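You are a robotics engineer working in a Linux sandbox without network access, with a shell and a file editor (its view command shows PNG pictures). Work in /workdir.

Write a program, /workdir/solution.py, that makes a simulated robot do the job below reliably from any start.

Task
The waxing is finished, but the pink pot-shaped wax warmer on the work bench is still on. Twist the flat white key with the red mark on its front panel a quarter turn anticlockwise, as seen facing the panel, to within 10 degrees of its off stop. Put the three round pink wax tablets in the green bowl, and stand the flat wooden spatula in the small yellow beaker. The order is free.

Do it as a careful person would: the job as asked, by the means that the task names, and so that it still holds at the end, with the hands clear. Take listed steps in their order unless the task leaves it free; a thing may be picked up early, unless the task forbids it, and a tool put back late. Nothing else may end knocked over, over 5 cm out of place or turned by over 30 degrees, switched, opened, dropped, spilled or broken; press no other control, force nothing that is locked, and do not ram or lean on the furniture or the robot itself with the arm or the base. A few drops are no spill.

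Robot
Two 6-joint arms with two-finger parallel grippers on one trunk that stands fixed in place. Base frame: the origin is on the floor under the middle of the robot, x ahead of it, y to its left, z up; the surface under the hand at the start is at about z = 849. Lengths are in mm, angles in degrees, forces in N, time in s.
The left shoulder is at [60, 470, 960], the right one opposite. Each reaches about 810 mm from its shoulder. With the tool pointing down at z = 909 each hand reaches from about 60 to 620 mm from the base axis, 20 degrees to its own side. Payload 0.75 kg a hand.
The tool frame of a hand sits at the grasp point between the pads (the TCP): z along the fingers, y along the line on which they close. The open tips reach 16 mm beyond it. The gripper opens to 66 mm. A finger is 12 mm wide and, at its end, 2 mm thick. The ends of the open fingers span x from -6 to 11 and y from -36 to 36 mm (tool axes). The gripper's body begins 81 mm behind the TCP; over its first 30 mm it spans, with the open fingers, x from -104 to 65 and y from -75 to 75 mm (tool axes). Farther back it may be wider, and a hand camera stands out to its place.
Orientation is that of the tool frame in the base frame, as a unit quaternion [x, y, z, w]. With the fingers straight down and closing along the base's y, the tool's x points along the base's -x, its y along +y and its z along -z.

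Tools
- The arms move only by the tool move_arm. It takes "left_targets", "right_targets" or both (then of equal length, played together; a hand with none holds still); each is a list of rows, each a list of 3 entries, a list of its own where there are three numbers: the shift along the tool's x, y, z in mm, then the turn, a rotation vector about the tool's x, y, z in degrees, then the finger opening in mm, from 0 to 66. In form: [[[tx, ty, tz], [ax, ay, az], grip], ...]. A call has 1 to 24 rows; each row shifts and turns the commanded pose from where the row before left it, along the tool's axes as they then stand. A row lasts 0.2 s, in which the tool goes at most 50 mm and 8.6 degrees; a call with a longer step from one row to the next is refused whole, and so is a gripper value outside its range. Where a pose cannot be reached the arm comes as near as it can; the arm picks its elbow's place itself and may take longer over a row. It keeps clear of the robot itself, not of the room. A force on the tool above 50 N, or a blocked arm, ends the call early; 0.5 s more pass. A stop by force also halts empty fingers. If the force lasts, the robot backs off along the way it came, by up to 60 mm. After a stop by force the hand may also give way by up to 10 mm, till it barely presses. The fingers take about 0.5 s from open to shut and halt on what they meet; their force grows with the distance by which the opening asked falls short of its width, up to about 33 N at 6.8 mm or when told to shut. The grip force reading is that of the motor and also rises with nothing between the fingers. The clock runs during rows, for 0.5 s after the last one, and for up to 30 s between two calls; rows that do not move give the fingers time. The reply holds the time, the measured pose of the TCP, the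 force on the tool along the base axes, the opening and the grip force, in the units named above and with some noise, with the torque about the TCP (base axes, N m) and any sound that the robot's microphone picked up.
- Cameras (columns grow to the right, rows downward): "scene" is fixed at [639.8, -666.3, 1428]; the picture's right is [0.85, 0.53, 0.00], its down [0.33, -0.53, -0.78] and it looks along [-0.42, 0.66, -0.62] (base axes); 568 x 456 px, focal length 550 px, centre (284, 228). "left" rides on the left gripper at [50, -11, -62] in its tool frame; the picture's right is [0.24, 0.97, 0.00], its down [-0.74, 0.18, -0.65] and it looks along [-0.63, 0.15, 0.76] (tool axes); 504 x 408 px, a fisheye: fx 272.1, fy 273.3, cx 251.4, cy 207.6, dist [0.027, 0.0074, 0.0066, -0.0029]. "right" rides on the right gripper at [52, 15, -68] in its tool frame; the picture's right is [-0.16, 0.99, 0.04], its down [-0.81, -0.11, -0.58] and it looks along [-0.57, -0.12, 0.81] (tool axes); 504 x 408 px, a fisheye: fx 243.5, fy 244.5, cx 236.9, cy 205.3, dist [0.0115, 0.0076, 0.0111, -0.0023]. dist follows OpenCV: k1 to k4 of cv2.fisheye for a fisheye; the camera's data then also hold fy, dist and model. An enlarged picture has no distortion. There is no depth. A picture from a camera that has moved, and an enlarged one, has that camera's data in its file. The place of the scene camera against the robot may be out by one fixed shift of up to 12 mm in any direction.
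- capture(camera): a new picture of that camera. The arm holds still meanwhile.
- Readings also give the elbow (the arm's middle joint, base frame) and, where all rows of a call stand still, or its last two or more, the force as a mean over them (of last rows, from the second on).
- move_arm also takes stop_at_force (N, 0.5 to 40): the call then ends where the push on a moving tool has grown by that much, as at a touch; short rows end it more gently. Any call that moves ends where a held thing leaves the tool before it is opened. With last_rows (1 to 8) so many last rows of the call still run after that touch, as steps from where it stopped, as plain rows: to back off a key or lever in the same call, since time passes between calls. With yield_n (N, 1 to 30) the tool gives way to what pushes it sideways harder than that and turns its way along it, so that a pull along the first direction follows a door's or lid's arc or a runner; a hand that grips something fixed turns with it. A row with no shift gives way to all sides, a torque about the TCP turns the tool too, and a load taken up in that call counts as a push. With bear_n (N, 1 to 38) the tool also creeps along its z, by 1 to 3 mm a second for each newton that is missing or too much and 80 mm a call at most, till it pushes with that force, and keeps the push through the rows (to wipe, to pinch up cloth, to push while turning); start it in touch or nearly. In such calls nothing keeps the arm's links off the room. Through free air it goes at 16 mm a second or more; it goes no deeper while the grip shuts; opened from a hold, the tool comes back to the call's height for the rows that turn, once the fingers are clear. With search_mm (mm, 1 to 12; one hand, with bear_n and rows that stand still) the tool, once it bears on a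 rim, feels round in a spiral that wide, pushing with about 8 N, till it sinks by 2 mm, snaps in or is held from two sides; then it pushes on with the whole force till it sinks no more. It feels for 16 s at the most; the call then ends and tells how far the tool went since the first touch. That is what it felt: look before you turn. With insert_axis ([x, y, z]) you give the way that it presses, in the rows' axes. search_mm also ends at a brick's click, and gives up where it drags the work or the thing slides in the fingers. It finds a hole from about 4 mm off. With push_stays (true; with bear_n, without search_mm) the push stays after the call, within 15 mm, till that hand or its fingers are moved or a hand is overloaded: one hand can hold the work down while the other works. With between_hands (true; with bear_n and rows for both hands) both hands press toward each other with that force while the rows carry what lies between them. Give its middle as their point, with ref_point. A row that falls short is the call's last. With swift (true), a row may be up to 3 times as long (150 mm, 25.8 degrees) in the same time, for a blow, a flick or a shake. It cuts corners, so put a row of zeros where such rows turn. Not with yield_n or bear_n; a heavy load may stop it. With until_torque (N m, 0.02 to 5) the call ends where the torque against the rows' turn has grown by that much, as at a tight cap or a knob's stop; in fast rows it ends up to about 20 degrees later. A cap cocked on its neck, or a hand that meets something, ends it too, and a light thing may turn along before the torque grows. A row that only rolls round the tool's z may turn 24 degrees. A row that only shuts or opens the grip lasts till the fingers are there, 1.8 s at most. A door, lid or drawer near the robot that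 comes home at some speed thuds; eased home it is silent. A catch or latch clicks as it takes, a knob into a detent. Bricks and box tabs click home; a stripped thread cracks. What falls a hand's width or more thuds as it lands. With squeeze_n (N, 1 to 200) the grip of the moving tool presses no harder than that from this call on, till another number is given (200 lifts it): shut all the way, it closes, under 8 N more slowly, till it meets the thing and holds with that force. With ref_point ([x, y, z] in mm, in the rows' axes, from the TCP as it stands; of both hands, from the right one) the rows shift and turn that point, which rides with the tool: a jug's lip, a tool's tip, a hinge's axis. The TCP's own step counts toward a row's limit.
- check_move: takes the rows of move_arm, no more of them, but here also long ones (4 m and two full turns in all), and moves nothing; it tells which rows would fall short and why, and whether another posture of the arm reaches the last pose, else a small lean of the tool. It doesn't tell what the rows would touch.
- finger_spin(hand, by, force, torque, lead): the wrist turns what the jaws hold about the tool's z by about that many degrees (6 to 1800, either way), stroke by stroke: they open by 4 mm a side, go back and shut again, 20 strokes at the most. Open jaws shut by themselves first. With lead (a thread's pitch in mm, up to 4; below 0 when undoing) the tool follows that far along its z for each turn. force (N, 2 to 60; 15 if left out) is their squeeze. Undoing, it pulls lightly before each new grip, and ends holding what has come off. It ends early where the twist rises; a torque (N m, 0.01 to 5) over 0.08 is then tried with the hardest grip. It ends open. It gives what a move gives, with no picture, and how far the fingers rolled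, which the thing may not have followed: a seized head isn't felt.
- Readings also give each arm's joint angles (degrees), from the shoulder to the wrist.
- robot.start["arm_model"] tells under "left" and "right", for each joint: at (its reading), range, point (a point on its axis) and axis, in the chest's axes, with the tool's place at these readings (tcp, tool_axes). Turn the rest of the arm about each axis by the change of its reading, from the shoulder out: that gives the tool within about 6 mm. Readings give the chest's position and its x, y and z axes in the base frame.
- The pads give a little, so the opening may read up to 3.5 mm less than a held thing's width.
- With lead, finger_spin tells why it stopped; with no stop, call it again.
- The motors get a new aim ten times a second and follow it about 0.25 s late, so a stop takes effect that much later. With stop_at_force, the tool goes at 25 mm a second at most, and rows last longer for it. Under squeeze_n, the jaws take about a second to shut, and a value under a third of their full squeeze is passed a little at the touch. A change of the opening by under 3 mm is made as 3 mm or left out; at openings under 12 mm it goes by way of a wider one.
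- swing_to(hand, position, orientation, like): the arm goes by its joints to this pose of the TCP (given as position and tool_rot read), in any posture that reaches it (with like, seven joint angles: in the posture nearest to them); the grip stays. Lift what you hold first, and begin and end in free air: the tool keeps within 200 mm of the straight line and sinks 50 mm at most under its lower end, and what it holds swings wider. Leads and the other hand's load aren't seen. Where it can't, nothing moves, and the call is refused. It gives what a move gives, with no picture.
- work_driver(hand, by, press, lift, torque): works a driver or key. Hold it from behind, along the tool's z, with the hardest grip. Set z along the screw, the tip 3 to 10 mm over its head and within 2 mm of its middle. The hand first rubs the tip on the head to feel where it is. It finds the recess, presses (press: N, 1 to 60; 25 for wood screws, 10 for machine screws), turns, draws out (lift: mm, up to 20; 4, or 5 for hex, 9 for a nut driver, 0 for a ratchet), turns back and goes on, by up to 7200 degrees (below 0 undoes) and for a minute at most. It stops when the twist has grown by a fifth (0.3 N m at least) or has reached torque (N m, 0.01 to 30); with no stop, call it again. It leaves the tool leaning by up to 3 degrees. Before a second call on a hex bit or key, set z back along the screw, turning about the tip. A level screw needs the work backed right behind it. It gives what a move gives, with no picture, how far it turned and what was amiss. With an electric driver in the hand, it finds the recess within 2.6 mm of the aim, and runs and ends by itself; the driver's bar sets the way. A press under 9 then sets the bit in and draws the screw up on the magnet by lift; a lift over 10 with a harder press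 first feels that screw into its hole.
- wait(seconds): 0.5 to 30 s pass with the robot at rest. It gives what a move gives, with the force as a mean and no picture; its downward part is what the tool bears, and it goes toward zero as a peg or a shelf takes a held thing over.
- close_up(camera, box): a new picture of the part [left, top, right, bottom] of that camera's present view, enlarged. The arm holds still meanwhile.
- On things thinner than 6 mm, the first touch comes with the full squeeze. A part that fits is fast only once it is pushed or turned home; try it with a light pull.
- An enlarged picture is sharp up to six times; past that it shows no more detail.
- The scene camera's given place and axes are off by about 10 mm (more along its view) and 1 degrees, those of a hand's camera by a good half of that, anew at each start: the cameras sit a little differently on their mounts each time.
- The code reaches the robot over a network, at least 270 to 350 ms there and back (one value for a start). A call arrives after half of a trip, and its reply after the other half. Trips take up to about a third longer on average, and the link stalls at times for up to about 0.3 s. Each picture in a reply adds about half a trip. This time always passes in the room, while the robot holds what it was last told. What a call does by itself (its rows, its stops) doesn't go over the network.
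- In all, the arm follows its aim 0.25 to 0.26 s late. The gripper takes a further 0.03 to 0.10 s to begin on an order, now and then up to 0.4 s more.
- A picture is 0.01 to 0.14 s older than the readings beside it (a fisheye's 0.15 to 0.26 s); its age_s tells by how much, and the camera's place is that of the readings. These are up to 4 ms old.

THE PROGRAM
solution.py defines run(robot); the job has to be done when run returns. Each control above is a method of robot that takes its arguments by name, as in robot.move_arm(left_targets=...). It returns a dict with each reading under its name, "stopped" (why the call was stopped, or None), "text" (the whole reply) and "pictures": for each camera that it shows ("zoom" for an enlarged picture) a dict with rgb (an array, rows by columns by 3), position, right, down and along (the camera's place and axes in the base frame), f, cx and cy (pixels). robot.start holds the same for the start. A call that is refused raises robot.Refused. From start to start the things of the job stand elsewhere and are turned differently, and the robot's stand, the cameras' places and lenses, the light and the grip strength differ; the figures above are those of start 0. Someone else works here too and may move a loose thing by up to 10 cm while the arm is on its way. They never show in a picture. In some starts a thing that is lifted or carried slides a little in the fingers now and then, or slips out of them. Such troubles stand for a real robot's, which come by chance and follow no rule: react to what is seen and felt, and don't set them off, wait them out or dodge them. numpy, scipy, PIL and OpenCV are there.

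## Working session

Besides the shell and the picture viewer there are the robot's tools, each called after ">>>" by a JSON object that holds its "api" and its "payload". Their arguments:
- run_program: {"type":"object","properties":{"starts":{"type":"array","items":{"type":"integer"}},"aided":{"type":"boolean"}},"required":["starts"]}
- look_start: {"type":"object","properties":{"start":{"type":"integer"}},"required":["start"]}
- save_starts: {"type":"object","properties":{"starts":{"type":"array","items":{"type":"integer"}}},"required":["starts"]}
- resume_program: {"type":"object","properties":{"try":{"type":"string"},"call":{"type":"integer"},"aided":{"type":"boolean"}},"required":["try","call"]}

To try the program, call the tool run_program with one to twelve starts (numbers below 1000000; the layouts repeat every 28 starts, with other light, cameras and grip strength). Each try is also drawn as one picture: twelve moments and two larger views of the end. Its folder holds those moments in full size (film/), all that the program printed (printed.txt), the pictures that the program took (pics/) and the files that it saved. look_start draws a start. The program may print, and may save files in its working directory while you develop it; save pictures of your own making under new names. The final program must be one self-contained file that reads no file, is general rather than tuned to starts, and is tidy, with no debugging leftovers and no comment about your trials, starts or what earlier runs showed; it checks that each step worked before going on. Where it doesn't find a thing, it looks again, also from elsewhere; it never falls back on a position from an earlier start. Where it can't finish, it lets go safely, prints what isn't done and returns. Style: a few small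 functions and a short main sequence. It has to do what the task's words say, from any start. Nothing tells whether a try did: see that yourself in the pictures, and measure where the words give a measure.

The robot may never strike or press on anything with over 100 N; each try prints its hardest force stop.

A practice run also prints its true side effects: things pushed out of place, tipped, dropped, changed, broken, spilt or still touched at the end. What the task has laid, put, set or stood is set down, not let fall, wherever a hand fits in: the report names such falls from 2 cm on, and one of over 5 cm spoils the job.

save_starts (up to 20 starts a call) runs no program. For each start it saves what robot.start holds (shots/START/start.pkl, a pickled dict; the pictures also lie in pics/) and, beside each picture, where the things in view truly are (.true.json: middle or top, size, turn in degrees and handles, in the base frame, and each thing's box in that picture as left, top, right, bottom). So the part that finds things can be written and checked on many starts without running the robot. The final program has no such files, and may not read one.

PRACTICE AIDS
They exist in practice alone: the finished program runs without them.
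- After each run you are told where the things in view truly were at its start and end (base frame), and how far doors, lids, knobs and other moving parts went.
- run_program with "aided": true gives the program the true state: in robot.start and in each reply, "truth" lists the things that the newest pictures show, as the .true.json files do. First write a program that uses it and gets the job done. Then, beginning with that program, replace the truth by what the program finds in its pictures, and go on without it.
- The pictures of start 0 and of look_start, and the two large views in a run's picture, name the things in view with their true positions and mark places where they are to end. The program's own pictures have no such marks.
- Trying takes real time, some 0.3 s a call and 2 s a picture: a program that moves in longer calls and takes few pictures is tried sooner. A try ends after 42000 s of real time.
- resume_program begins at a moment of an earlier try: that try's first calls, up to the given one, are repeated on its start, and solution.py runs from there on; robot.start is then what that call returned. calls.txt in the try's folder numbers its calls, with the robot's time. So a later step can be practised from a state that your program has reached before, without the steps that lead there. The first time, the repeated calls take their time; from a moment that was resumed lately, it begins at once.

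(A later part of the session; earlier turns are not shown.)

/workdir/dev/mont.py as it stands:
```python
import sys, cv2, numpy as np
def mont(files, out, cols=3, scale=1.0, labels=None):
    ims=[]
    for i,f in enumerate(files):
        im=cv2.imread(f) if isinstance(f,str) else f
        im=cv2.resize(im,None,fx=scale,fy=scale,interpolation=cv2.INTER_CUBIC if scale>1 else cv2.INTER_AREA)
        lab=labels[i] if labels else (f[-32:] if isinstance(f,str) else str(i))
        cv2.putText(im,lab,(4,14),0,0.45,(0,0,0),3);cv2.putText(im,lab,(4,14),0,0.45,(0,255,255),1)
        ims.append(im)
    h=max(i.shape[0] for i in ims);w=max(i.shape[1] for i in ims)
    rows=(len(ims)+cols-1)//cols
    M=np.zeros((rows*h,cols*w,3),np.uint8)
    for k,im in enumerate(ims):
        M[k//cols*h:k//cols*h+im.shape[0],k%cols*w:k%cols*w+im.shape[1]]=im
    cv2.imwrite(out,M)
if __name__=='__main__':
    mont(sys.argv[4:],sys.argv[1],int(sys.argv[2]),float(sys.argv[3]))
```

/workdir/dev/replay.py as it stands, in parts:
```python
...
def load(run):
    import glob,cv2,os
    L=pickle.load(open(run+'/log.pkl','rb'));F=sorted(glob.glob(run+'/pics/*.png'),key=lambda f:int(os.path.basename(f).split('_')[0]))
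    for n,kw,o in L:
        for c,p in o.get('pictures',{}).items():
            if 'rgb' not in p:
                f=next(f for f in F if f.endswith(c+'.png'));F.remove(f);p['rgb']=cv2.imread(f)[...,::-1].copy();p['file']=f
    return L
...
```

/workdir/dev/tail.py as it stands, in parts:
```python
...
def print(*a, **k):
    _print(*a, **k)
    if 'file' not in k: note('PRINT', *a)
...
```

```bash
cd /workdir/dev && sed -n 680,1000p core.py; cat build.sh tail.py ed.py; ls . ..
```

```text
def pick_up(arm, bench, kind, place):
    """Take a thing off the bench, looking at it from above and once more from close by."""
    opening = kind.width + 15
    arm.grip = OPEN
    travel(arm, bench, choose(grasps(arm, kind, place), bench, opening, place)[1][0])
    check_place(arm, bench, kind, place, 30)
    hold = inv(place) @ choose(grasps(arm, kind, place), bench, opening, place)[1][1]
    travel(arm, bench, raised(place @ hold, 55))
    lower(arm, place @ hold, [35])
    check_place(arm, bench, kind, place, 6)
    choose([(0, arm, [place @ hold])], bench, opening, place)
    arm.grip = opening
    lower(arm, place @ hold, [20, 10, 4, 1])
    feel_bench(arm)
    width = arm.set_grip(0, rows=4, squeeze_n=200 if kind is SPATULA else 15)
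    note('   width', width, arm.read('gripper_force'))
    if not -9 < width - kind.width < 4:
        arm.set_grip(opening)
        raise Setback(f"the fingers have missed the {kind.name}")
    arm.load, arm.held, arm.origin = kind, inv(hold), place
    bench.things[kind] = [other for other in bench.things[kind] if other is not place]
    arm.glide(raised(arm.tool(), 45))
    note('   lifted', arm.read('width'), arm.read('gripper_force'))


def let_go(arm):
    arm.load = None
    arm.set_grip(arm.read("width") + 4, rows=2)
    arm.set_grip(arm.grip + 6, rows=2)


def set_aside(arm, bench, cost=lambda spot: 0):
    """Lay the load on a free spot of the bench, turned as it lay before and not far from there."""
    options = [(cost(spot) + norm(spot - arm.origin[:3, 3]) / 10, arm, [raised(pose(spot, arm.origin[:3, :3]) @ inv(arm.held), 1)])
               for spot in bench.free_spots]
    goal, = choose(options, bench, arm.read("width") + 10)[1]
    travel(arm, bench, raised(goal, 45))
    lower(arm, goal, [20, 6, 0])
    bench.things[arm.load].insert(0, raised(goal @ arm.held, -1))
    let_go(arm)
    arm.glide(raised(goal, 45))


def fetch(arms, bench, kind, container):
    """Get a thing into the hand on the container's side; the other hand first brings it nearer if need be."""
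    arm, helper = sorted(arms, key=lambda arm: norm(arm.shoulder - bench.the(container)[:3, 3]))
    bench.tried.append(bench.the(kind).copy())
    try:
        choose(grasps(arm, kind, bench.the(kind)), bench, kind.width + 15, bench.the(kind))
    except OutOfReach:
        park([arm], bench)
        pick_up(helper, bench, kind, bench.the(kind))
        set_aside(helper, bench, lambda spot: max(norm(spot - arm.shoulder), 570))
    park([helper], bench)
    pick_up(arm, bench, kind, bench.the(kind))
    return arm


def bring_over(arm, bench, kind, options):
    """Carry the load to a container and see where that stands now; give the view and the poses for putting it in."""
    place, rise = bench.the(kind), 0
    for _ in range(5):
        tools = choose(options(arm, bench, place), bench, arm.read("width") + 10, place)[1]
        travel(arm, bench, raised(tools[0], rise))
        before, view = place.copy(), arm.look().sort_colours(bench.level)
        seen = bench.refind(kind, view, place, 110)
        if seen and apart(before, place) < 15:
            return view, [place @ inv(before) @ tool for tool in tools]
        rise = 0 if seen else min(rise + 70, 110)
    raise Setback(f"the {kind.name} is not where it was seen")


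def crowding(arm, tool, kind, place):
    """By how much the hand's body comes nearer to a container than it should."""
    rim = apply(place, solid_points(kind))
    return max(0, 18 - norm(apply(tool, arm.body_points())[:, None] - rim, axis=-1).min())


# ---------------------------------------------------------------- the tablets

def bowl_options(arm, bench, bowl):
    """Ways to lay the held tablet in the bowl: the first on its floor, the others side by side on that one."""
    offset, height = (0, -20, 20)[bench.stowed], BOWL_FLOOR + TABLET.height * (1.5 if bench.stowed else 0.5)
    level_lean, middle = np.degrees(np.arcsin(-arm.held[0, 2])), apply(arm.held, [0, 0, TABLET.height / 2])
    options = []
    for yaw, lean in product(range(-120, 121, 15), (-8, 0, 8, 16, 24)):
        heading, tilt = arm.bearing(bowl) + yaw, abs(lean - level_lean)
        spot = apply(bowl, turn("z", heading) @ [offset, 0, height + 2 + tilt / 3])
        goal = pose(spot, turn("ZY", [heading, 180 - lean])) @ pose(-middle)
        beside, above = (facing(pose(spot, turn("ZY", [heading, 180])), apply(bowl, [0, 0, BOWL.height]), seen_at)
                         for seen_at in ((0, 60, 45), (0, 0, 115)))
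        toward_rim = max(0, abs(offset - 0.6 * lean) - 20)
        options.append((abs(yaw) / 4 + tilt + 3 * toward_rim + 4 * crowding(arm, goal, BOWL, bowl), arm, [beside, above, goal]))
    return options


def stow_tablets(arms, bench):
    while bench.stowed < TABLETS:
        arm = fetch(arms, bench, TABLET, BOWL)
        view, (_, above, goal) = bring_over(arm, bench, BOWL, bowl_options)
        lower(arm, goal, [70, 35, 15, 5, 0])
        check_inside(arm, bench, BOWL, view)
        let_go(arm)
        arm.glide(raised(goal, 70))
        arm.grip = OPEN
        arm.glide(above)
        before, bench.filled = bench.filled, filling(arm, bench, BOWL)
        if bench.filled < before + 100:
            raise Setback("the tablet does not show in the bowl")
        bench.stowed += 1


# ---------------------------------------------------------------- the spatula

def beaker_options(arm, bench, beaker):
    """Ways to stand the held spatula in the beaker, leaning away from the hand: look, start and end of the way in."""
    held = arm.held if arm.held[:3, 0] @ arm.held[:3, 3] < 0 else arm.held @ pose([0, 0, 0], turn("z", 180))
    options = []
    for yaw, lean in product(range(-150, 151, 15), (17, 24)):
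        foot = [22 - 78 * np.tan(np.radians(lean)), 0, BEAKER_FLOOR + 3]
        frame = beaker @ pose([0, 0, 0], turn("z", arm.bearing(beaker) + yaw))
        goal = frame @ pose(foot, turn("y", lean - 90)) @ pose([SPATULA.radius, 0, -1.5]) @ inv(held)
        over = pose(frame[:3, :3] @ [-foot[0], 0, BEAKER.height + 18]) @ goal
        above = facing(frame @ inv(held), apply(beaker, [0, 0, BEAKER.height]), (0, 60, 140))
        options.append((abs(yaw) / 10 + lean + 3 * crowding(arm, goal, BEAKER, beaker), arm, [above, over, goal]))
    return options


def stand_spatula(arms, bench):
    arm = fetch(arms, bench, SPATULA, BEAKER)
    view, (above, over, goal) = bring_over(arm, bench, BEAKER, beaker_options)
    travel(arm, bench, raised(over, 15))
    arm.look()  # DEV
    lower(arm, over, [0, -12, -45])
    lower(arm, goal, [25, 10, 3, 0])
    check_inside(arm, bench, BEAKER, view)
    let_go(arm)
    arm.set_grip(45)
    bench.standing = True
    arm.glide(raised(arm.tool() @ pose([0, 0, -70]), 15))
    arm.grip = OPEN
    travel(arm, bench, above)
    if filling(arm, bench, BEAKER) < 150:
        raise Setback("the spatula does not show in the beaker")


# ---------------------------------------------------------------- the key

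def mark_rays(view, near):
    """Directions in which a close view shows the red mark: a small red patch with white all round it."""
    scale = view.focal[0] / norm(near - view.pose()[:3, 3])
    tone = np.log(cv2.GaussianBlur(view.rgb.astype(np.float32), (0, 0), 0.25 * scale) + 8)
    red = tone[..., 0] - tone[..., 1]
    stands_out = cv2.morphologyEx(red, cv2.MORPH_TOPHAT, np.ones((int(5 * scale),) * 2))
    stands_out *= cv2.morphologyEx(tone[..., 1], cv2.MORPH_BLACKHAT, np.ones((int(5 * scale),) * 2)) > 0.2
    peak = cv2.GaussianBlur(stands_out, (0, 0), scale).argmax()
    _, patches = cv2.connectedComponents(np.uint8(stands_out >= 0.45 * stands_out.flat[peak]))
    pixels = np.argwhere(patches == patches.flat[peak])[:, ::-1]
    note('   mark', '%.2f %.1f' % (stands_out.flat[peak], len(pixels) / scale ** 2))
    if stands_out.flat[peak] < 0.4 or not 8 < len(pixels) / scale ** 2 < 70:
        raise Setback("the red mark on the key is not in sight")
    return view.rays(pixels) @ view.pose()[:3, :3].T


def key_grip(face, slope, swing, angle):
    """The tool's pose on the key when its mark points that far clockwise from off."""
    along = turn("ZY", [swing, slope])[:, 0]
    across = unit(np.cross(turn("x", angle)[:, 1], along))
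    return face @ pose(KEY_PIVOT, np.column_stack([np.cross(across, along), across, along])) @ pose([0, 0, 4 - TIP_Z])


def plan_twist(arms, bench, face, angle, like=None):
    """The arm for the key, two poses to look from and the poses along the twist, best turned like a given pose."""
    options, angles = [], np.linspace(angle, -KEY_PLAY, 5)
    flanks = turn("x", angles[:, None])[:, :, 2] @ face[:3, :3].T
    for slope, swing in product(range(25, 44, 2), range(-32, 33, 4)):
        upright = key_grip(face, slope, swing, 90)
        looks = [facing(upright, face[:3, 3], seen_at) for seen_at in ((25, -22, 70), (-5, 15, 55))]
        twist = [key_grip(face, slope, swing, part) for part in angles]
        askew = np.degrees(np.arcsin(abs(flanks @ upright[:3, 2])))
        change = 0 if like is None else norm(spin_of(inv(like) @ upright))
        options += [(10 * askew.max() + 2 * askew[0] + change, arm, looks + twist) for arm in arms]
    arm, tools = choose(options, bench, 22, bench.the(WARMER))
    return arm, tools[:2], tools[2:]


def read_key(arm, face, looks):
    """From two close views: the pose of the key's face and how far the mark points clockwise from off."""
    eyes, sights = [], []
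    for tool in looks:
        arm.grip = OPEN
        arm.swing(tool)
        view = arm.look_closely(face[:3, 3], 38)
        rays = mark_rays(view, face[:3, 3])
        eyes.append(view.pose()[:3, 3])
        sights.append(np.eye(3) - np.outer(*[unit(rays.mean(axis=0))] * 2))
    mark = np.linalg.solve(sum(sights), sum(sight @ eye for sight, eye in zip(sights, eyes)))
    if norm(sights[0] @ (mark - eyes[0])) > 2 or norm(mark - face[:3, 3]) > 35:
        raise Setback("the two views of the key do not agree")
    axis = face[:3, 0]
    patch = apply(inv(face), eyes[-1] + rays * ((mark - eyes[-1]) @ axis / (rays @ axis))[:, None])
    _, left, up = np.linalg.svd(patch - patch.mean(axis=0), full_matrices=False)[2][0]
    angle = (np.degrees(np.arctan2(up, left)) + 25) % 180 - 25
    middle = mark - MARK_OFFSET * face[:3, :3] @ turn("x", angle)[:, 1]
    note('   key', middle, 'miss %.1f' % norm(sights[0] @ (mark - eyes[0])), 'angle %.1f' % angle, 'from guess', middle - face[:3, 3])
    return pose(middle, face[:3, :3]), angle


def twist_key(arm, twist, squeeze):
    """Take the key by its flanks, turn it and swing the arm off to the side."""
    arm.grip = 24
    arm.swing(twist[0] @ pose([0, 0, -35]))
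    E = [(inv(twist[0]) @ arm.tool())[:3, 3]]  # DEV
    for back in (22, 12, 5, 0):
        arm.glide(twist[0] @ pose([0, 0, -back]), 3 + back / 4)
        E.append((inv(twist[0]) @ arm.tool())[:3, 3])  # DEV
    note('   near', *E)
    gripped = arm.set_grip(0, rows=4, squeeze_n=squeeze) > 3
    note('   width', arm.read('width'), arm.read('gripper_force'))
    if gripped:
        tools = [arm.tool() @ inv(twist[0]) @ tool for tool in twist]
        with suppress(Setback):
            arm.follow([arm.angles()] + [angles for pair in zip(tools, tools[1:]) for angles in arm.line(*pair, 5)[1:]])
    note('   roll', (inv(twist[-1]) @ arm.tool())[:3, 3], spin_of(inv(twist[-1]) @ arm.tool()), arm.read('width'))
    arm.robot.capture(camera=arm.name)  # DEV
    arm.set_grip(22 if gripped else 44)
    arm.follow(arm.angles() - np.outer(np.linspace(0, 4, 7), [np.sign(arm.shoulder[1]), 0, 0, 0, 0, 0]))


def switch_off(arms, bench):
    face = bench.the(WARMER) @ pose(KEY_FACE)
    arm, looks, _ = plan_twist(arms, bench, face, 90)
    park(arms, bench, but=arm)
    travel(arm, bench, raised(looks[0], 20))
    for squeeze in (18, 30, None):
        face, angle = read_key(arm, face, looks)
        bench.the(WARMER)[:2, 3] = apply(face, -np.array(KEY_FACE))[:2]
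        if angle < 6:
            return
        if squeeze:
            _, looks, twist = plan_twist([arm], bench, face, angle, like=looks[0])
            twist_key(arm, twist, squeeze)
    raise Setback(f"the key is still {angle:.0f} degrees from off")


# ---------------------------------------------------------------- the job

def draw_back(arms, bench):
    """Lift the hands straight up, clear of the things, and lay down what they hold."""
    for arm in arms:
        if not arm.load and arm.grip < 20:
            arm.set_grip(arm.read("width") + 12)
        rise = BEAKER.height + 20 - headroom(arm, bench, arm.tool())
        if rise > 0:
            arm.glide(raised(arm.tool(), rise))
        if arm.load:
            set_aside(arm, bench)
        arm.grip = OPEN


def attempt(steps, arms, bench):
    """Take the steps in turn; tell whether all of them worked."""
    try:
        for step in steps:
            note(step.__name__)
            step(arms, bench)
        return True
    except (Setback, arms[0].robot.Refused) as trouble:
        print(f"Setback: {trouble}")
        return False


def main(robot):
    arms, bench = [Arm(robot, "left"), Arm(robot, "right")], Bench()
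    robot.arms = arms  # DEV
    jobs = {stow_tablets: "put the wax tablets in the bowl", switch_off: "switch the wax warmer off",
            stand_spatula: "stand the spatula in the beaker"}
    if not any(attempt([first_look], arms, bench) for _ in range(3)):
        print(f"Not done: {', '.join(jobs.values())}.")
        return
    for job, aim in jobs.items():
        if not any(attempt(steps, arms, bench) for steps in [[job]] + [[draw_back, look_round, job]] * RETRIES):
            print(f"Not done: {aim}.")
            attempt([draw_back], arms, bench)
    attempt([park], arms, bench)
cd /workdir; cat dev/core.py dev/tail.py > solution.py
for j in "$@"; do echo "def $j(*a): pass" >> solution.py; done
python3 -c "import solution"


# ---- development wrapper
import pickle, time as _time
np.set_printoptions(precision=1, suppress=True, linewidth=200)
_R = [None]
_F = []
def note(*a):
    if not _F: _F.append(open('notes.txt', 'w'))
    print('[%d]' % (len(_R[0].log) - 1), *a, file=_F[0], flush=True)
class Logged:
    def __init__(s, robot): s.r = robot; s.start = robot.start; s.Refused = robot.Refused; s.seen = []; s.log = [('start', {}, robot.start)]
    def __getattr__(s, n):
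        def f(**kw):
            o = getattr(s.r, n)(**kw); s.log.append((n, kw, o))
            x = {a: b for a, b in o.items() if not a.startswith(('left_', 'right_', 'chest', 'text', 'truth', 'time', 'pict', 'taken')) and 'allow' not in a and b}
            if x and n != 'close_up': note('  !!', n, x)
            for th in o.get('truth') or [] if n != 'move_arm' else []:
                if 'centre' not in th: continue
                key = (th['name'], tuple(th['centre']), th.get('yaw'), th.get('tilt'), th.get('now'))
                old = [k for k in s.seen if k[0] == key[0]]
                if not any(np.abs(np.subtract(k[1], key[1])).max() < 3 and abs((k[2] or 0) - (key[2] or 0)) < 3 and k[4] == key[4] for k in old):
                    s.seen.append(key)
                    if len(s.log) > 54 and (old or len(s.log) < 0):
                        held = [('inhand', apply(inv(a.tool()), th['centre']) - apply(a.held, [0, 0, a.load.height / 2]), 'tilt %.0f' % np.degrees(np.arccos((a.tool() @ a.held)[2, 2]))) for a in s.arms if a.load and a.load.name in th['name']]
                        note('  TRUE', *key, *(held[0] if held else ()))
            return o
        return f
_print = print
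def print(*a, **k):
    _print(*a, **k)
    if 'file' not in k: note('PRINT', *a)
_main = globals().get('main') or run
def run(robot):
    r = _R[0] = Logged(robot)
    try: _main(r)
    finally:
        note('cpu %.0f' % _time.process_time())
        pickle.dump([(n, kw, dict(o, text='', pictures={c: {k: v for k, v in p.items() if k != 'rgb'} for c, p in o.get('pictures', {}).items()})) for n, kw, o in r.log], open('log.pkl', 'wb'))
s=open('/workdir/dev/core.py').read()
def rep(a,b,n=1):
    global s
    assert s.count(a)>=1,a
    s=s.replace(a,b) if n==0 else s.replace(a,b,n)
def between(a,b,new):
    global s
    i=s.index(a);j=s.index(b,i) if b else len(s)
    s=s[:i]+new+s[j:]
def save(): open('/workdir/dev/core.py','w').write(s)
.:
build.sh
col.py
core.py
core0.py
core_v1.py
core_v2.py
e1.py
e2.py
e3.py
e4.py
e5.py
ed.py
exp2.py
fit1.py
fit2.py
geo.py
jl.py
kin.py
mont.py
pk.py
replay.py
t1.py
t10.py
t11.py
t2.py
t3.py
t4.py
t5.py
t6.py
t7.py
t8.py
t9.py
tail.py
tips.py
vis0.py
vis1.py
vis2.py
vis3.py

..:
dev
pics
runs
shots
solution.py
start0
view
```

```bash
cd /workdir; ls runs | tail -20; cat dev/t4.py; cat dev/t11.py; cat dev/pk.py; cat dev/replay.py; ls shots | head -80 | tr '\n' ' '
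```

```text
009_start13
009_start26
009_start4
010_start1
010_start10
010_start13
010_start26
011_start1
011_start10
011_start2
011_start20
011_start27
012_start115
012_start116
012_start118
012_start119
012_start120
012_start121
012_start123
012_start124
import sys,time,json,glob,re,os;sys.path.insert(0,'dev')
from replay import *
import numpy as np,cv2
m=core(True);np.set_printoptions(precision=0)
def world(n):
    T={}
    for f in glob.glob(f'shots/{n}/pics/*.true.json'):
        for t in json.load(open(f))['things']:
            if 'centre' in t:T[t['name'],tuple(t['centre'])]=t
    return list(T.values())
for lay in range(28):
    ns=[n for n in(lay,lay+28,lay+56) if os.path.exists(f'shots/{n}/start.pkl')]
    if not ns: print(lay,'none');continue
    n=max(ns,key=lambda n:len(world(n)));T=world(n)
    if not T: print(lay,'none');continue
    class R: start=pickle.load(open(f'shots/{n}/start.pkl','rb'))
    arms=[m.Arm(R,x) for x in('left','right')]
    g=lambda nm:[t for t in T if t['name']==nm]
    lv=g('wax tablet')[0]['foot_top_z'][0];b=m.Bench();b.level=lv;b.heights=np.zeros((len(m.XS),len(m.YS)),np.uint8)
    K={'wax tablet':m.TABLET,'mask bowl':m.BOWL,'rinse beaker':m.BEAKER,'wooden spatula':m.SPATULA}
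    for nm,k in K.items(): b.things[k]=[m.pose([*t['centre'][:2],lv],m.turn('z',t['yaw'])) for t in g(nm)]
    for t in T:
        if t['name'] not in K and 'size' in t and t['name']!='wax warmer':
            c=m.apply(m.pose(t['centre'],m.turn('z',t['yaw'])),np.array([(1,1,0),(1,-1,0),(-1,-1,0),(-1,1,0)])*t['size']/2)
            h=np.zeros_like(b.heights);cv2.fillConvexPoly(h,np.int32(((c[:,:2]-(m.XS[0],m.YS[0]))/5)[:,::-1].round()),min(250,t['foot_top_z'][1]-lv));b.heights=np.maximum(b.heights,h)
    out=[]
    def inf(): i=m.choose.info;return '%s%d %s'%(i[1][0],i[0],i[2].replace('slack ','s').replace(' gap ','g'))
    def ch(o,op,p):
        try: m.choose(o,b,op,p);return inf()
        except m.OutOfReach: return '--'
    if len(sys.argv)>1:
      for k,op in((m.TABLET,54),(m.SPATULA,33)):
        for p in b.things[k]:
            r=[ch(m.grasps(a,k,p),op,p) for a in (arms if k is m.TABLET else arms[::-1])]
            out.append(k.name[-6:-3]+' '+(r[0] if r[0]!='--' else 'RELAY '+r[1]+str(p[:2,3])))
    b.things[m.TABLET]=[]
    for d in g('wax warmer dial'):
        face=m.pose(np.array(d['centre'])-13*np.array(d['axis']),m.turn('z',np.degrees(d['axis'][1])))
        b.things[m.WARMER]=[face@m.pose(-np.array(m.KEY_FACE))]
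        try:
            a,l,t=m.plan_twist(arms,b,face,90);z=face[:3,:3].T@t[-1][:3,2]
            out.append('key%s yaw %d '%(face[:2,3],np.degrees(d['axis'][1]))+inf()+' slope %.0f swing %.0f'%(-np.degrees(np.arcsin(z[2])),np.degrees(np.arctan2(z[1],z[0])))+str(a.angles_for(t[0]))+str(a.angles_for(t[-1])))
        except m.OutOfReach: out.append('key --')
    print(lay,' | '.join(out))
# replay up to a call and hand over arms and bench
import sys;sys.path.insert(0,'/workdir/dev')
from replay import *
import numpy as np
def upto(run,call):
    m=core(True);f=Fake('/workdir/runs/'+run);L=f.L;f.L=f.L[:call+1];B=[];I=m.Bench.__init__
    def init(s): I(s);B.append(s)
    m.Bench.__init__=init;P=[];F=m.Arm.follow
    def fo(s,path,**k): P.append((f.i+1,s,np.array(path),s.grip));F(s,path,**k)
    m.Arm.follow=fo
    try: m.main(f)
    except End as e: print(e)
    return m,f.arms,B[0],P,L
"""python3 dev/pk.py out cols scale RUN:call,call ..."""
import sys;sys.path.insert(0,'/workdir/dev')
from replay import *
from mont import *
import cv2
ims=[]
for a in sys.argv[4:]:
    r,c=a.split(':');L=load('/workdir/runs/'+r)
    for i in map(int,c.split(',')):
        im=list(L[i][2]['pictures'].values())[0]['rgb'][...,::-1].copy();cv2.putText(im,'%s %d'%(r,i),(4,16),0,.55,(0,255,255),1);ims.append(im)
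mont(ims,sys.argv[1],int(sys.argv[2]),float(sys.argv[3]))
"""replay a logged run through the present core: python3 dev/replay.py RUN"""
import sys,pickle,types
class End(BaseException): pass
def load(run):
    import glob,cv2,os
    L=pickle.load(open(run+'/log.pkl','rb'));F=sorted(glob.glob(run+'/pics/*.png'),key=lambda f:int(os.path.basename(f).split('_')[0]))
    for n,kw,o in L:
        for c,p in o.get('pictures',{}).items():
            if 'rgb' not in p:
                f=next(f for f in F if f.endswith(c+'.png'));F.remove(f);p['rgb']=cv2.imread(f)[...,::-1].copy();p['file']=f
    return L
class Fake:
    is_replay_=True
    class Refused(Exception): pass
    def __init__(s,run): s.L=load(run);s.start=s.L[0][2];s.i=0
    def nxt(s,n):
        s.i+=1
        if s.i>=len(s.L) or s.L[s.i][0]!=n: raise End(f'diverged at {s.i}: {n}')
        return s.L[s.i][2]
    def move_arm(s,**k): return s.nxt('move_arm')
    def capture(s,**k): return s.nxt('capture')
    def close_up(s,**k): return s.nxt('close_up')
def core(quiet=False):
    m=types.ModuleType('core');import numpy as np
    np.set_printoptions(precision=1,suppress=True,linewidth=200)
    exec(compile(open('/workdir/dev/core.py').read(),'/workdir/dev/core.py','exec'),m.__dict__)
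    m.note=(lambda *a:None) if quiet else print
    return m
def views(m,run):
    """arms and all hand views (with .call) of a logged run, calibrated on the first 8 of each arm"""
    f=Fake(run);arms={n:m.Arm(f,n) for n in('left','right')};V=[]
    for i,(n,kw,o) in enumerate(f.L):
        if n=='move_arm':
            for a in arms.values(): a.reading=o
        elif n in('capture','close_up') and kw['camera']!='scene':
            v=m.View(arms[kw['camera']],list(o['pictures'].values())[0]);v.call=i;v.reading=v.arm.reading;V.append(v)
    arms=list(arms.values());S=[v for a in arms for v in [w for w in V if w.arm is a][:8]]
    m.calibrate(arms,S)
    return arms,S,V,f.L
def survey(m,run):
    """arms and survey views from the pictures alone"""
    import glob,json,cv2,re
    class R: start=pickle.load(open('/workdir/shots/%s/start.pkl'%re.search(r'start(\d+)',run)[1],'rb'))
    arms=[m.Arm(R,n) for n in('left','right')];S=[]
    for a in arms:
        for f in sorted(glob.glob(run+'/pics/*_%s.png'%a.name))[1:9]:
            p=json.load(open(f[:-3]+'json'));p['rgb']=cv2.imread(f)[...,::-1].copy();S.append(m.View(a,p))
    m.calibrate(arms,S);return arms,S,R.start
if __name__=='__main__':
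    m=core();f=Fake(sys.argv[1]);m.note=lambda *a:print('[%d]'%f.i,*a)
    try: (getattr(m,'main',None) or m.run)(f)
    except End as e: print(e)
0 1 10 11 12 13 14 15 16 17 18 19 2 20 21 22 23 24 25 26 27 28 29 3 30 31 32 33 34 35 36 37 38 39 4 40 42 43 44 46 47 48 49 5 50 53 54 55 56 57 58 59 6 61 62 63 64 7 8 9 
```

```bash
cd /workdir; grep -n -A12 "stand_spatula" runs/012_start124/notes.txt | head -60; echo; sed -n '/switch_off/,$p' runs/012_start123/notes.txt | cut -c1-220 | head -70
```

```text
85:[168] stand_spatula
86-[168]    choose 15 right slack 27 gap 52 [ 22.4  16.6 111.8   6.3  38.5  -8.9] [ 17.3  11.5 -97.8]
87-[168]    choose 15 right slack 27 gap 52 [ 22.4  16.6 111.8   6.3  38.5  -8.9] [ 17.3  11.5 -97.8]
88-[171]    find beaker 0.63 [ 526.7 -178.6  847.5] 0.0
89-[171]    find spatula 0.99 [ 438.6 -291.9  847.5] 33.0
90-[171]    choose 15 right slack 26 gap 52 [ 22.2  16.4 112.1   6.2  38.4  -8.5] [ 17.4  11.3 -97.8]
91-[173]    lower [35] [ 0.3 -1.6 -0.9] [3.6, -0.3, 6.5]
92-[175]    find beaker 0.41 [ 487.  -203.6  847.5] 0.0
93-[175]    find spatula 0.96 [ 437.8 -291.6  847.5] 33.2
94-[175]    choose 0 right slack 26 gap 52 [ 22.3  16.3 112.3   6.2  38.4  -8.7] [ 17.4  11.4 -97.8]
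95-[179]    lower [20, 10, 4, 1] [1.3 1.  1.7] [-0.5  0.8 -0.3] [-0.6  0.8  0.2] [ 0.4  0.2 -0.3] [3.1, 2.8, 6.7]
96-[180]    touch 6 -2.5 [1.5, 0.5, 20.7]
97-[181]    touch 9 -2.6 [-0.9, -1.2, 25.6]
--
115:[217] stand_spatula
116-[217]    choose 15 right slack 26 gap 52 [ 21.4  15.1 113.9   6.8  38.1 -10.8] [ 17.2  11.6 -97.8]
117-[217]    choose 15 right slack 26 gap 52 [ 21.4  15.1 113.9   6.8  38.1 -10.8] [ 17.2  11.6 -97.8]
118-[220]    find beaker 0.63 [ 527.1 -180.1  847.5] 0.0
119-[220]    find spatula 0.99 [ 431.4 -299.6  847.5] 33.6
120-[220]    choose 15 right slack 26 gap 52 [ 21.3  14.9 114.2   6.7  38.  -10.5] [ 17.3  11.5 -97.8]
121-[222]    lower [35] [-0.5  0.8  0.4] [2.4, 2.0, 7.1]
122-[224]    find beaker 0.40 [ 488.7 -202.9  847.5] 0.0
123-[224]    find spatula 0.96 [ 431.1 -299.1  847.5] 33.8
124-[224]    choose 0 right slack 26 gap 52 [ 21.3  14.9 114.2   6.8  38.  -10.7] [ 17.3  11.6 -97.8]
125-[228]    lower [20, 10, 4, 1] [ 0.7  0.5 -0.4] [ 0.2 -0.1  1.4] [ 0.5 -0.3  0.3] [-1.   0.3 -0.1] [3.4, 1.6, 7.5]
126-[229]    touch 6 -2.6 [-0.9, 1.0, 15.3]
127-[230]    touch 9 -2.9 [-2.8, -2.8, 27.5]
--
145:[266] stand_spatula
146-[266]    choose 15 right slack 26 gap 52 [ 21.2  14.9 114.2   6.8  38.  -11. ] [ 17.2  11.6 -97.8]
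147-[266]    choose 15 right slack 26 gap 52 [ 21.2  14.9 114.2   6.8  38.  -11. ] [ 17.2  11.6 -97.8]
148-[269]    find beaker 0.64 [ 526.8 -179.4  847.5] 0.0
149-[269]    find spatula 0.98 [ 430.3 -300.9  847.5] 33.6
150-[269]    choose 15 right slack 26 gap 52 [ 21.1  14.7 114.5   6.8  37.9 -10.8] [ 17.3  11.5 -97.8]
151-[271]    lower [35] [-0.8  0.8  1.5] [2.7, 1.2, 6.6]
152-[273]    find beaker 0.40 [ 487.4 -203.8  847.5] 0.0
153-[273]    find spatula 0.95 [ 430.  -300.4  847.5] 33.9
154-[273]    choose 0 right slack 26 gap 52 [ 21.1  14.7 114.5   6.8  37.9 -11. ] [ 17.3  11.6 -97.8]
155-[277]    lower [20, 10, 4, 1] [ 1.1 -0.4 -0.1] [ 1.1 -0.   0.3] [-0.6  0.3 -0.7] [-0.8 -0.1  0.2] [2.1, 1.8, 6.6]
156-[278]    touch 6 -2.9 [2.9, 0.6, 17.9]
157-[279]    touch 9 -3.0 [0.6, 0.3, 23.4]
--
175:[315] stand_spatula
176-[315]    choose 15 right slack 26 gap 52 [ 21.5  15.  114.1   6.8  38.  -11. ] [ 17.2  11.7 -97.8]
177-[315]    choose 15 right slack 26 gap 52 [ 21.5  15.  114.1   6.8  38.  -11. ] [ 17.2  11.7 -97.8]
178-[318]    find beaker 0.62 [ 527.1 -179.   847.5] 0.0
179-[318]    find spatula 0.98 [ 430.  -299.1  847.5] 33.7
180-[318]    choose 15 right slack 26 gap 52 [ 21.4  14.7 114.4   6.7  37.9 -10.5] [ 17.3  11.5 -97.8]
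181-[320]    lower [35] [-0.1 -0.2  1. ] [3.5, 2.0, 6.9]
182-[322]    find beaker 0.40 [ 489.7 -201.8  847.5] 0.0
183-[322]    find spatula 0.96 [ 429.7 -298.6  847.5] 33.8
184-[322]    choose 0 right slack 26 gap 52 [ 21.5  14.7 114.4   6.7  37.9 -10.5] [ 17.3  11.6 -97.8]
185-[326]    lower [20, 10, 4, 1] [ 0.4 -1.3  0.6] [ 1.4 -0.4  1.1] [ 0.2  0.4 -0.7] [-0.6 -0.3 -0.4] [3.9, 0.1, 6.3]
186-[327]    touch 6 -2.2 [2.3, 0.1, 18.0]
187-[328]    touch 9 -2.2 [0.1, -3.6, 24.3]
--
205:[364] stand_spatula
206-[364]    choose 15 right slack 26 gap 52 [ 21.5  15.1 114.    6.7  38.  -10.5] [ 17.3  11.6 -97.8]
207-[364]    choose 15 right slack 26 gap 52 [ 21.5  15.1 114.    6.7  38.  -10.5] [ 17.3  11.6 -97.8]
208-[367]    find beaker 0.64 [ 527.5 -178.6  847.5] 0.0

[180] switch_off
[180]    choose 336 right slack 15 gap 5 [ 54.   64.1  47.6 -73.6  49.7  -3.1] [ 90.6   2.7 -42.3]
[186]    mark 0.95 24.6
[189]    mark 0.99 21.4
[189]    key [569.2 -13.3 887.9] miss 0.2 angle 90.3 from guess [ 8.5 -1.2 -1.3]
[189]    choose 349 right slack 14 gap 4 [ 53.2  65.1  45.8 -73.1  49.2  -4.4] [ 90.6   2.7 -42.3]
[194]    near [ -0.5  -2.3 -36.9] [  1.2   0.  -21.1] [ -0.4   1.1 -12.3] [-0.2 -1.8 -4. ] [ 1.7  1.3 -0.8]
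[195]    width 8.8 18.1
[196]   !! move_arm {'heard': 'click'}
[196]    roll [-0.2 -1.5  1.5] [ 0.2 -0.2  2.3] 13.5
[203]    mark 0.97 28.4
[206]    mark 0.92 25.7
[206]    key [576.1  -9.3 886.6] miss 0.0 angle 0.1 from guess [ 6.9  4.  -1.3]
[206] stand_spatula
[206]    choose 0 right slack 30 gap 26 [ 56.5  37.   81.5  -7.7  70.1 -45.8] [  6.3 -19.8 -97.8]
[206]    choose 0 right slack 30 gap 26 [ 56.5  37.   81.5  -7.7  70.1 -45.8] [  6.3 -19.8 -97.8]
[210]    find beaker 0.73 [ 431.3 -142.   845.2] 0.0
[210]    find spatula 1.00 [ 329.6 -191.3  845.2] 107.4
[210]    choose 0 right slack 30 gap 22 [ 56.5  36.9  81.6  -7.7  70.1 -45.6] [  6.2 -19.8 -97.8]
[212]    lower [35] [-0.2  0.5  1.2] [2.4, 2.7, 6.2]
[214]    find beaker 0.40 [ 375.9 -174.   845.2] 0.0
[214]    find spatula 0.61 [ 329.7 -192.6  845.2] 108.7
[214] PRINT Setback: the spatula is not where it was seen
[214] draw_back
[215] look_round
[241]    find wax warmer 0.56 [589.2 -11.7 845.2] 9.5
[241]    find bowl 0.84 [417.2 178.1 845.2] 0.0
[241]    find beaker 0.64 [ 433.5 -138.4  845.2] 0.0
[241]    find spatula 1.00 [ 330.  -190.7  845.2] 107.6
[241]    find wax tablet 0.55 [405.7 187.7 845.2] 0.0
[241]    find wax tablet 0.49 [ 583.2 -387.   845.2] 0.0
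[241]    find wax tablet 0.41 [ 611.6 -440.5  845.2] 0.0
[241]    find wax tablet 0.40 [439.7 167.5 845.2] 0.0
[241]    find wax tablet 0.38 [ 537.5 -285.   845.2] 0.0
[241] stand_spatula
[241]    choose 0 right slack 30 gap 26 [ 56.5  37.   81.5  -7.7  70.1 -45.7] [  6.3 -19.8 -97.8]
[241]    choose 0 right slack 30 gap 26 [ 56.5  37.   81.5  -7.7  70.1 -45.7] [  6.3 -19.8 -97.8]
[245]    find beaker 0.75 [ 431.7 -143.4  845.2] 0.0
[245]    find spatula 1.00 [ 329.8 -191.4  845.2] 107.4
[245]    choose 0 right slack 39 gap 42 [ 30.1  21.9 105.6  17.3  51.   94.2] [ -6.2  19.8 -97.8]
[248]    lower [35] [ 0.1 -0.2  3.6] [1.5, 2.3, 6.7]
[250]    find beaker 0.10 [ 364.7 -168.5  845.2] 0.0
[250]    find spatula 0.94 [ 328.  -183.6  845.2] 108.7
[250]    choose 0 right slack 39 gap 34 [ 31.2  22.7 104.5  17.3  51.4  94.1] [ -6.7  19.7 -97.8]
[254]    lower [20, 10, 4, 1] [ 0.4 -1.2 -1.5] [1.  0.1 1.9] [-0.7  0.2 -0.6] [-1.8 -0.4 -0.7] [-3.5, -3.2, 3.5]
[255]    touch 6 -1.4 [-1.3, -2.6, 15.1]
[256]    width 16.9 33.4
[257]    lifted 16.9 32.8
[257]    choose 32 right slack 13 gap 52 [ 58.   40.5  70.  -59.8  83.3 109.8] [ 72.8 -48.5 -48.5]
[260]    find beaker 1.00 [ 432.9 -139.9  845.2] 0.0
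[266]    lower [0, -12, -45] [-0.   0.2  1.6] [-0.1  1.  -0.6] [-0.5  0.7 -0.3] [-0.3, 3.3, 5.9]
[270]    lower [25, 10, 3, 0] [ 0.6 -0.5  0.5] [ 0.4 -0.5 -0.3] [ 0.6 -0.   1.6] [ 0.1 -0.4 -0.4] [2.7, 2.8, 5.5]
[272]    inside 7 0
[279]    find beaker 0.91 [ 432.7 -139.9  845.2] 0.0
[279]    filling beaker 197 202
[279] park
[280] cpu 39
```

```bash
cd /workdir; cat > dev/t12.py <<'E'
import sys,json,glob,os
import numpy as np
for lay in range(28):
    T={}
    for n in(lay,lay+28,lay+56):
        for f in glob.glob(f'shots/{n}/pics/*.true.json'):
            for t in json.load(open(f))['things']:
                if 'centre' in t:T.setdefault(t['name'],{}).setdefault(n,set()).add(tuple(int(v) for v in t['centre'][:2]))
    f=lambda k:sorted(list(T.get(k,{0:[]}).values())[0])
    print(lay,'bowl',f('mask bowl'),'beaker',f('rinse beaker'),'dial',f('wax warmer dial'),'spat',f('wooden spatula'),'tab',f('wax tablet'))
E
python3 dev/t12.py; grep -h TRUE runs/01*/notes.txt | grep -v inhand | grep -E "beaker|bowl" | head -20
```

```text
0 bowl [(355, 218)] beaker [(366, -368)] dial [(563, -25)] spat [(337, -285)] tab [(361, 26), (380, -61), (471, 92)]
1 bowl [(393, 306)] beaker [(476, -294)] dial [(620, 58)] spat [(385, -9)] tab [(407, 93), (494, 118), (507, 18)]
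2 bowl [(341, 317)] beaker [(395, -246)] dial [(623, 61)] spat [(517, -47)] tab [(308, 149), (395, 27), (537, 183)]
3 bowl [(393, 304)] beaker [(276, -223)] dial [(593, -30)] spat [(396, -122)] tab [(297, 69), (460, 23), (520, 80)]
4 bowl [] beaker [] dial [] spat [] tab []
5 bowl [(403, 191)] beaker [(419, -328)] dial [(614, -70)] spat [(489, -213)] tab [(377, -21), (445, 77), (531, -45)]
6 bowl [(277, 322)] beaker [(414, -241)] dial [(534, 37)] spat [(313, -106)] tab [(238, 164), (370, 20), (459, 91)]
7 bowl [(317, 214)] beaker [(445, -136)] dial [(576, -20)] spat [(335, -281)] tab [(299, -10), (330, 104), (412, -19)]
8 bowl [(352, 360)] beaker [(370, -372)] dial [(579, -6)] spat [(310, -222)] tab [(304, 49), (465, -3), (497, 218)]
9 bowl [(313, 318)] beaker [] dial [(545, 42)] spat [(436, -60)] tab [(232, 181), (386, 175), (456, 69)]
10 bowl [(404, 316)] beaker [(447, -108)] dial [(658, 98)] spat [(374, 7)] tab [(404, 178), (485, 184), (497, 61)]
11 bowl [(422, 174)] beaker [(435, -131)] dial [(584, -15)] spat [(332, -191)] tab [(323, -22), (412, 56), (498, 12)]
12 bowl [(349, 268)] beaker [(534, -167)] dial [(604, -6)] spat [(443, -288)] tab [(306, -111), (322, 106), (497, 71)]
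13 bowl [] beaker [] dial [] spat [] tab []
14 bowl [(419, 343)] beaker [(367, -217)] dial [(561, 51)] spat [(316, -77)] tab [(248, 171), (316, 96), (436, 89)]
15 bowl [(251, 241)] beaker [(317, -388)] dial [(529, -31)] spat [(259, -181)] tab [(277, -47), (329, 91), (411, -15)]
16 bowl [(425, 236)] beaker [(358, -316)] dial [(603, 12)] spat [(413, -176)] tab [(327, 42), (372, 115), (461, 82)]
17 bowl [] beaker [] dial [] spat [] tab []
18 bowl [(429, 293)] beaker [(354, -369)] dial [(587, -44)] spat [(330, -33)] tab [(330, 165), (424, 156), (450, 24)]
19 bowl [(290, 238)] beaker [(368, -323)] dial [(564, -22)] spat [(269, -192)] tab [(259, 95), (395, -65), (434, 196)]
20 bowl [(405, 261)] beaker [(450, -271)] dial [(598, 9)] spat [(371, -87)] tab [(360, 141), (366, 17), (482, 138)]
21 bowl [(429, 274)] beaker [(413, -313)] dial [(609, 44)] spat [(311, -74)] tab [(299, 52), (325, 119), (531, 74)]
22 bowl [(300, 335)] beaker [(303, -248)] dial [(558, 3)] spat [(282, -67)] tab [(290, 36), (380, -120), (461, 37)]
23 bowl [] beaker [] dial [] spat [] tab []
24 bowl [] beaker [] dial [] spat [] tab []
25 bowl [(340, 194)] beaker [(286, -296)] dial [(570, -63)] spat [(450, -179)] tab [(336, -106), (448, -10), (486, 124)]
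26 bowl [(506, 215)] beaker [(469, -267)] dial [(621, -67)] spat [(348, -158)] tab [(463, -76), (464, 47), (529, -101)]
27 bowl [(477, 246)] beaker [(462, -273)] dial [(612, 50)] spat [(355, -121)] tab [(328, 124), (418, -11), (522, 100)]
[142]   TRUE mask bowl (376.0, 313.0, 875.0) -92.0 0 None
[309]   TRUE mask bowl (504.0, 217.0, 876.0) 160.0 5 None
[315]   TRUE mask bowl (491.0, 224.0, 873.0) 158.0 0 None
```

```bash
cd /workdir; sed -n '/switch_off/,/stand_spatula/p' runs/012_start121/notes.txt | cut -c1-220; for r in runs/012_*; do grep -h "key \[" $r/notes.txt | tail -1; grep -h "roll" $r/notes.txt; done; cat dev/jl.py; python3 - <<'E'
import json,glob
for f in glob.glob('/workdir/shots/0/pics/*.true.json')[:1]:
    for t in json.load(open(f))['things']:
        if 'warmer' in t['name']: print(t)
E
```

```text
[190] switch_off
[190]    choose 364 right slack 0 gap 6 [ 60.2  76.5  20.1 -60.5  61.9 -17.5] [ 87.4   2.2 -48.5]
[196]    mark 1.06 26.6
[199]    mark 0.91 22.7
[199]    key [532.6  47.3 896.8] miss 0.1 angle 90.2 from guess [ 3.1 -5.7 -0.2]
[199]    choose 362 right slack 4 gap 6 [ 59.7  74.8  23.6 -61.3  60.6 -16.1] [ 87.4   2.2 -48.5]
[204]    near [ -3.5   1.5 -37.3] [  1.    0.1 -21.6] [ -0.2  -0.1 -11.9] [-0.4 -1.2 -4.8] [ 0.1 -0.  -1. ]
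[205]    width 8.7 18.4
[206]   !! move_arm {'heard': 'click'}
[206]    roll [ 3.6 -2.8  3.4] [0.2 0.3 1.1] 13.2
[213]    mark 1.06 41.6
[216]    mark 0.73 37.4
[216]    key [521.6  67.8 895.4] miss 0.0 angle -0.5 from guess [-11.   20.5  -1.4]
[216] stand_spatula
[255]    key [591.6 -28.4 892.7] miss 0.1 angle -0.3 from guess [ 6.7  3.7 -1.4]
[245]    roll [-1.4 -1.5  0.7] [0.4 0.1 1. ] 14.2
[170]    key [539.7  27.5 891.7] miss 0.1 angle -0.5 from guess [ 6.3  0.6 -1.4]
[160]    roll [ 1.6 -1.9  2.5] [-0.   0.4  2.4] 13.6
[199]    key [526.3  37.5 901.5] miss 0.0 angle -0.2 from guess [ 5.1  3.6 -1.2]
[189]    roll [-1.1 -0.8  1. ] [0.1 0.  1.9] 14.1
[170]    key [584.1  -5.3 884.5] miss 0.5 angle -1.9 from guess [11.4  2.9 -1.4]
[160]    roll [ 2.5 -4.3  4.6] [0.8 0.5 1.5] 13.3
[203]    key [575.2   0.9 886.4] miss 0.0 angle -0.7 from guess [ 7.   4.5 -0.9]
[193]    roll [-0.1 -2.6  1.6] [ 0.5 -0.2  1.2] 14.0
[216]    key [521.6  67.8 895.4] miss 0.0 angle -0.5 from guess [-11.   20.5  -1.4]
[206]    roll [ 3.6 -2.8  3.4] [0.2 0.3 1.1] 13.2
[206]    key [576.1  -9.3 886.6] miss 0.0 angle 0.1 from guess [ 6.9  4.  -1.3]
[196]    roll [-0.2 -1.5  1.5] [ 0.2 -0.2  2.3] 13.5
[168]    key [597.2  -8.6 888.9] miss 0.0 angle -0.0 from guess [ 5.7  2.3 -0.9]
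[159]    roll [ 2.7 -1.9  1.8] [0.3 0.1 1.8] 14.2
import pickle,types,sys
sys.path.insert(0,'dev')
from core0 import *
np.set_printoptions(precision=2,suppress=True,linewidth=200,formatter={'float':'{:6.2f}'.format})
L=pickle.load(open(sys.argv[1]+'/log.pkl','rb'))
h=sys.argv[2]
a=Arm(types.SimpleNamespace(start=L[0][2]),h)
C=a.tool();q0=a.joints();c0=q0
for i,(n,kw,o) in enumerate(L):
    if h+'_targets' in kw and n=='move_arm':
        for r in kw[h+'_targets']: C=C@pose(r[0],spin(r[1]))
        a.reading=o;q=a.joints();c=a.inverse(C)
        if int(sys.argv[3])<=i<=int(sys.argv[4]): print(i,'%2d'%len(kw[h+'_targets']),'dc',c-c0,'dq',q-q0,'lag',c-q)
        q0=q;c0=c
{'name': 'wax warmer dial', 'centre': [563.0, -25.0, 893.0], 'handles': [[557.0, -25.0, 893.0]], 'moves': 'turns', 'axis': [1.0, 0.04, 0.0], 'pivot': [572.0, -24.0, 893.0], 'now': 90.0, 'shut_open': [0.0, 180.0], 'box': [466, 250, 485, 273]}
```

```bash
cd /workdir; python3 dev/pk.py view/k.png 3 0.9 012_start121:196,199,207,213,216 012_start123:197; python3 dev/jl.py runs/012_start121 right 203 211
```

```text
203  2 dc [ -0.47   1.43  -2.01   0.09  -0.22  -0.76] dq [ -0.55   1.42  -2.17   0.40   0.07  -1.15] lag [ -0.21   0.13   0.33  -0.69  -0.67   0.61]
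204  2 dc [ -0.29   1.18  -1.72   0.12  -0.28  -0.53] dq [ -0.22   0.84  -1.08  -0.11  -0.41  -0.31] lag [ -0.28   0.47  -0.31  -0.46  -0.53   0.39]
205  4 dc [  0.00   0.00   0.00   0.00   0.00   0.00] dq [ -0.08   0.40  -0.91   0.29  -0.02  -0.46] lag [ -0.20   0.07   0.60  -0.76  -0.52   0.85]
206 22 dc [  0.00   0.00  -0.00   0.00   0.00 -99.86] dq [ -0.45   0.07  -0.06  -0.22   0.10 -98.78] lag [  0.24   0.01   0.66  -0.53  -0.62  -0.23]
208  3 dc [  0.00  -0.00   0.00  -0.00   0.00   0.00] dq [  0.04   0.07  -0.18   0.30   0.13  -0.21] lag [  0.21  -0.07   0.85  -0.83  -0.75  -0.02]
209  6 dc [  4.01  -0.22   0.54  -0.10  -0.12   0.27] dq [  4.23  -0.11   1.04  -0.62  -0.69   0.09] lag [ -0.02  -0.18   0.34  -0.31  -0.18   0.16]
210 24 dc [  1.09  -5.76  -3.01   2.47   7.79  93.33] dq [  1.09  -3.89  -2.43   2.40   7.51  93.08] lag [ -0.01  -2.05  -0.24  -0.25   0.10   0.40]
211  2 dc [  0.03  -0.09  -0.07   0.06   0.19   2.23] dq [ -0.03   0.01  -0.29   0.26   0.30   1.97] lag [  0.04  -2.14  -0.02  -0.45  -0.02   0.66]
```

View /workdir/view/k.png

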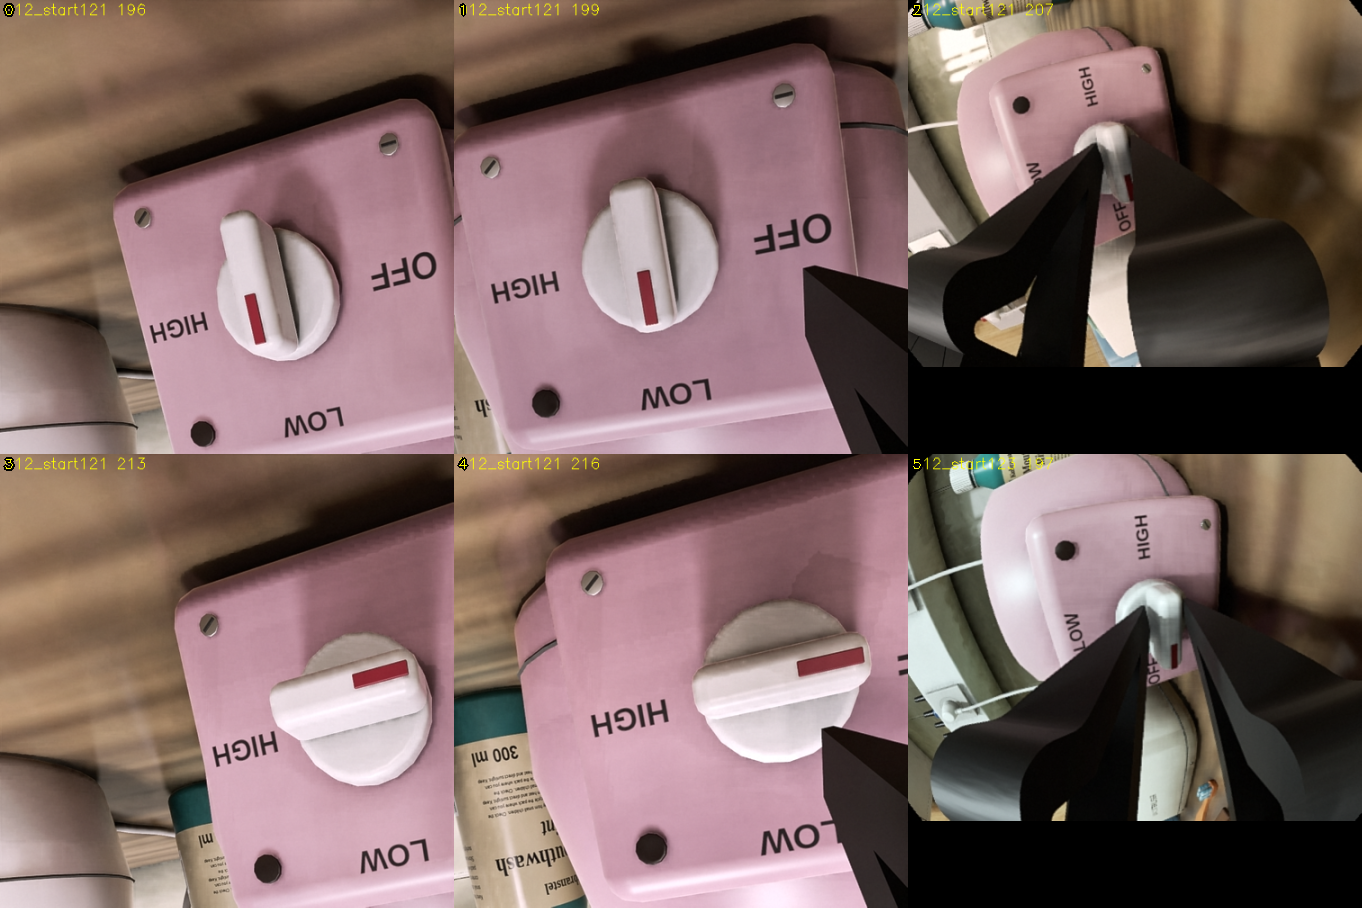

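```bash
cd /workdir; A=""; for r in 115 116 118 119 120 121 123; do c=$(grep -m1 "filling beaker" runs/012_start$r/notes.txt | sed 's/^\[\([0-9]*\)\].*/\1/'); i=$(sed -n '/stand_spatula/,$p' runs/012_start$r/notes.txt | grep -m1 "  inside" | sed 's/^\[\([0-9]*\)\].*/\1/'); A="$A 012_start$r:$i,$c"; grep -h "filling beaker" runs/012_start$r/notes.txt; sed -n '/stand_spatula/,$p' runs/012_start$r/notes.txt | grep "  inside"; done; python3 dev/pk.py view/k.png 4 0.7 $A
```

```text
[336]    filling beaker 789 0
[328]    inside 14 0
[209]    filling beaker 637 267
[201]    inside 7 0
[282]    filling beaker 604 286
[275]    inside 11 0
[207]    filling beaker 121 261
[200]    inside 2 0
[244]    filling beaker 612 213
[236]    inside 11 0
[257]    filling beaker 622 328
[250]    inside 7 0
[279]    filling beaker 197 202
[272]    inside 7 0
```

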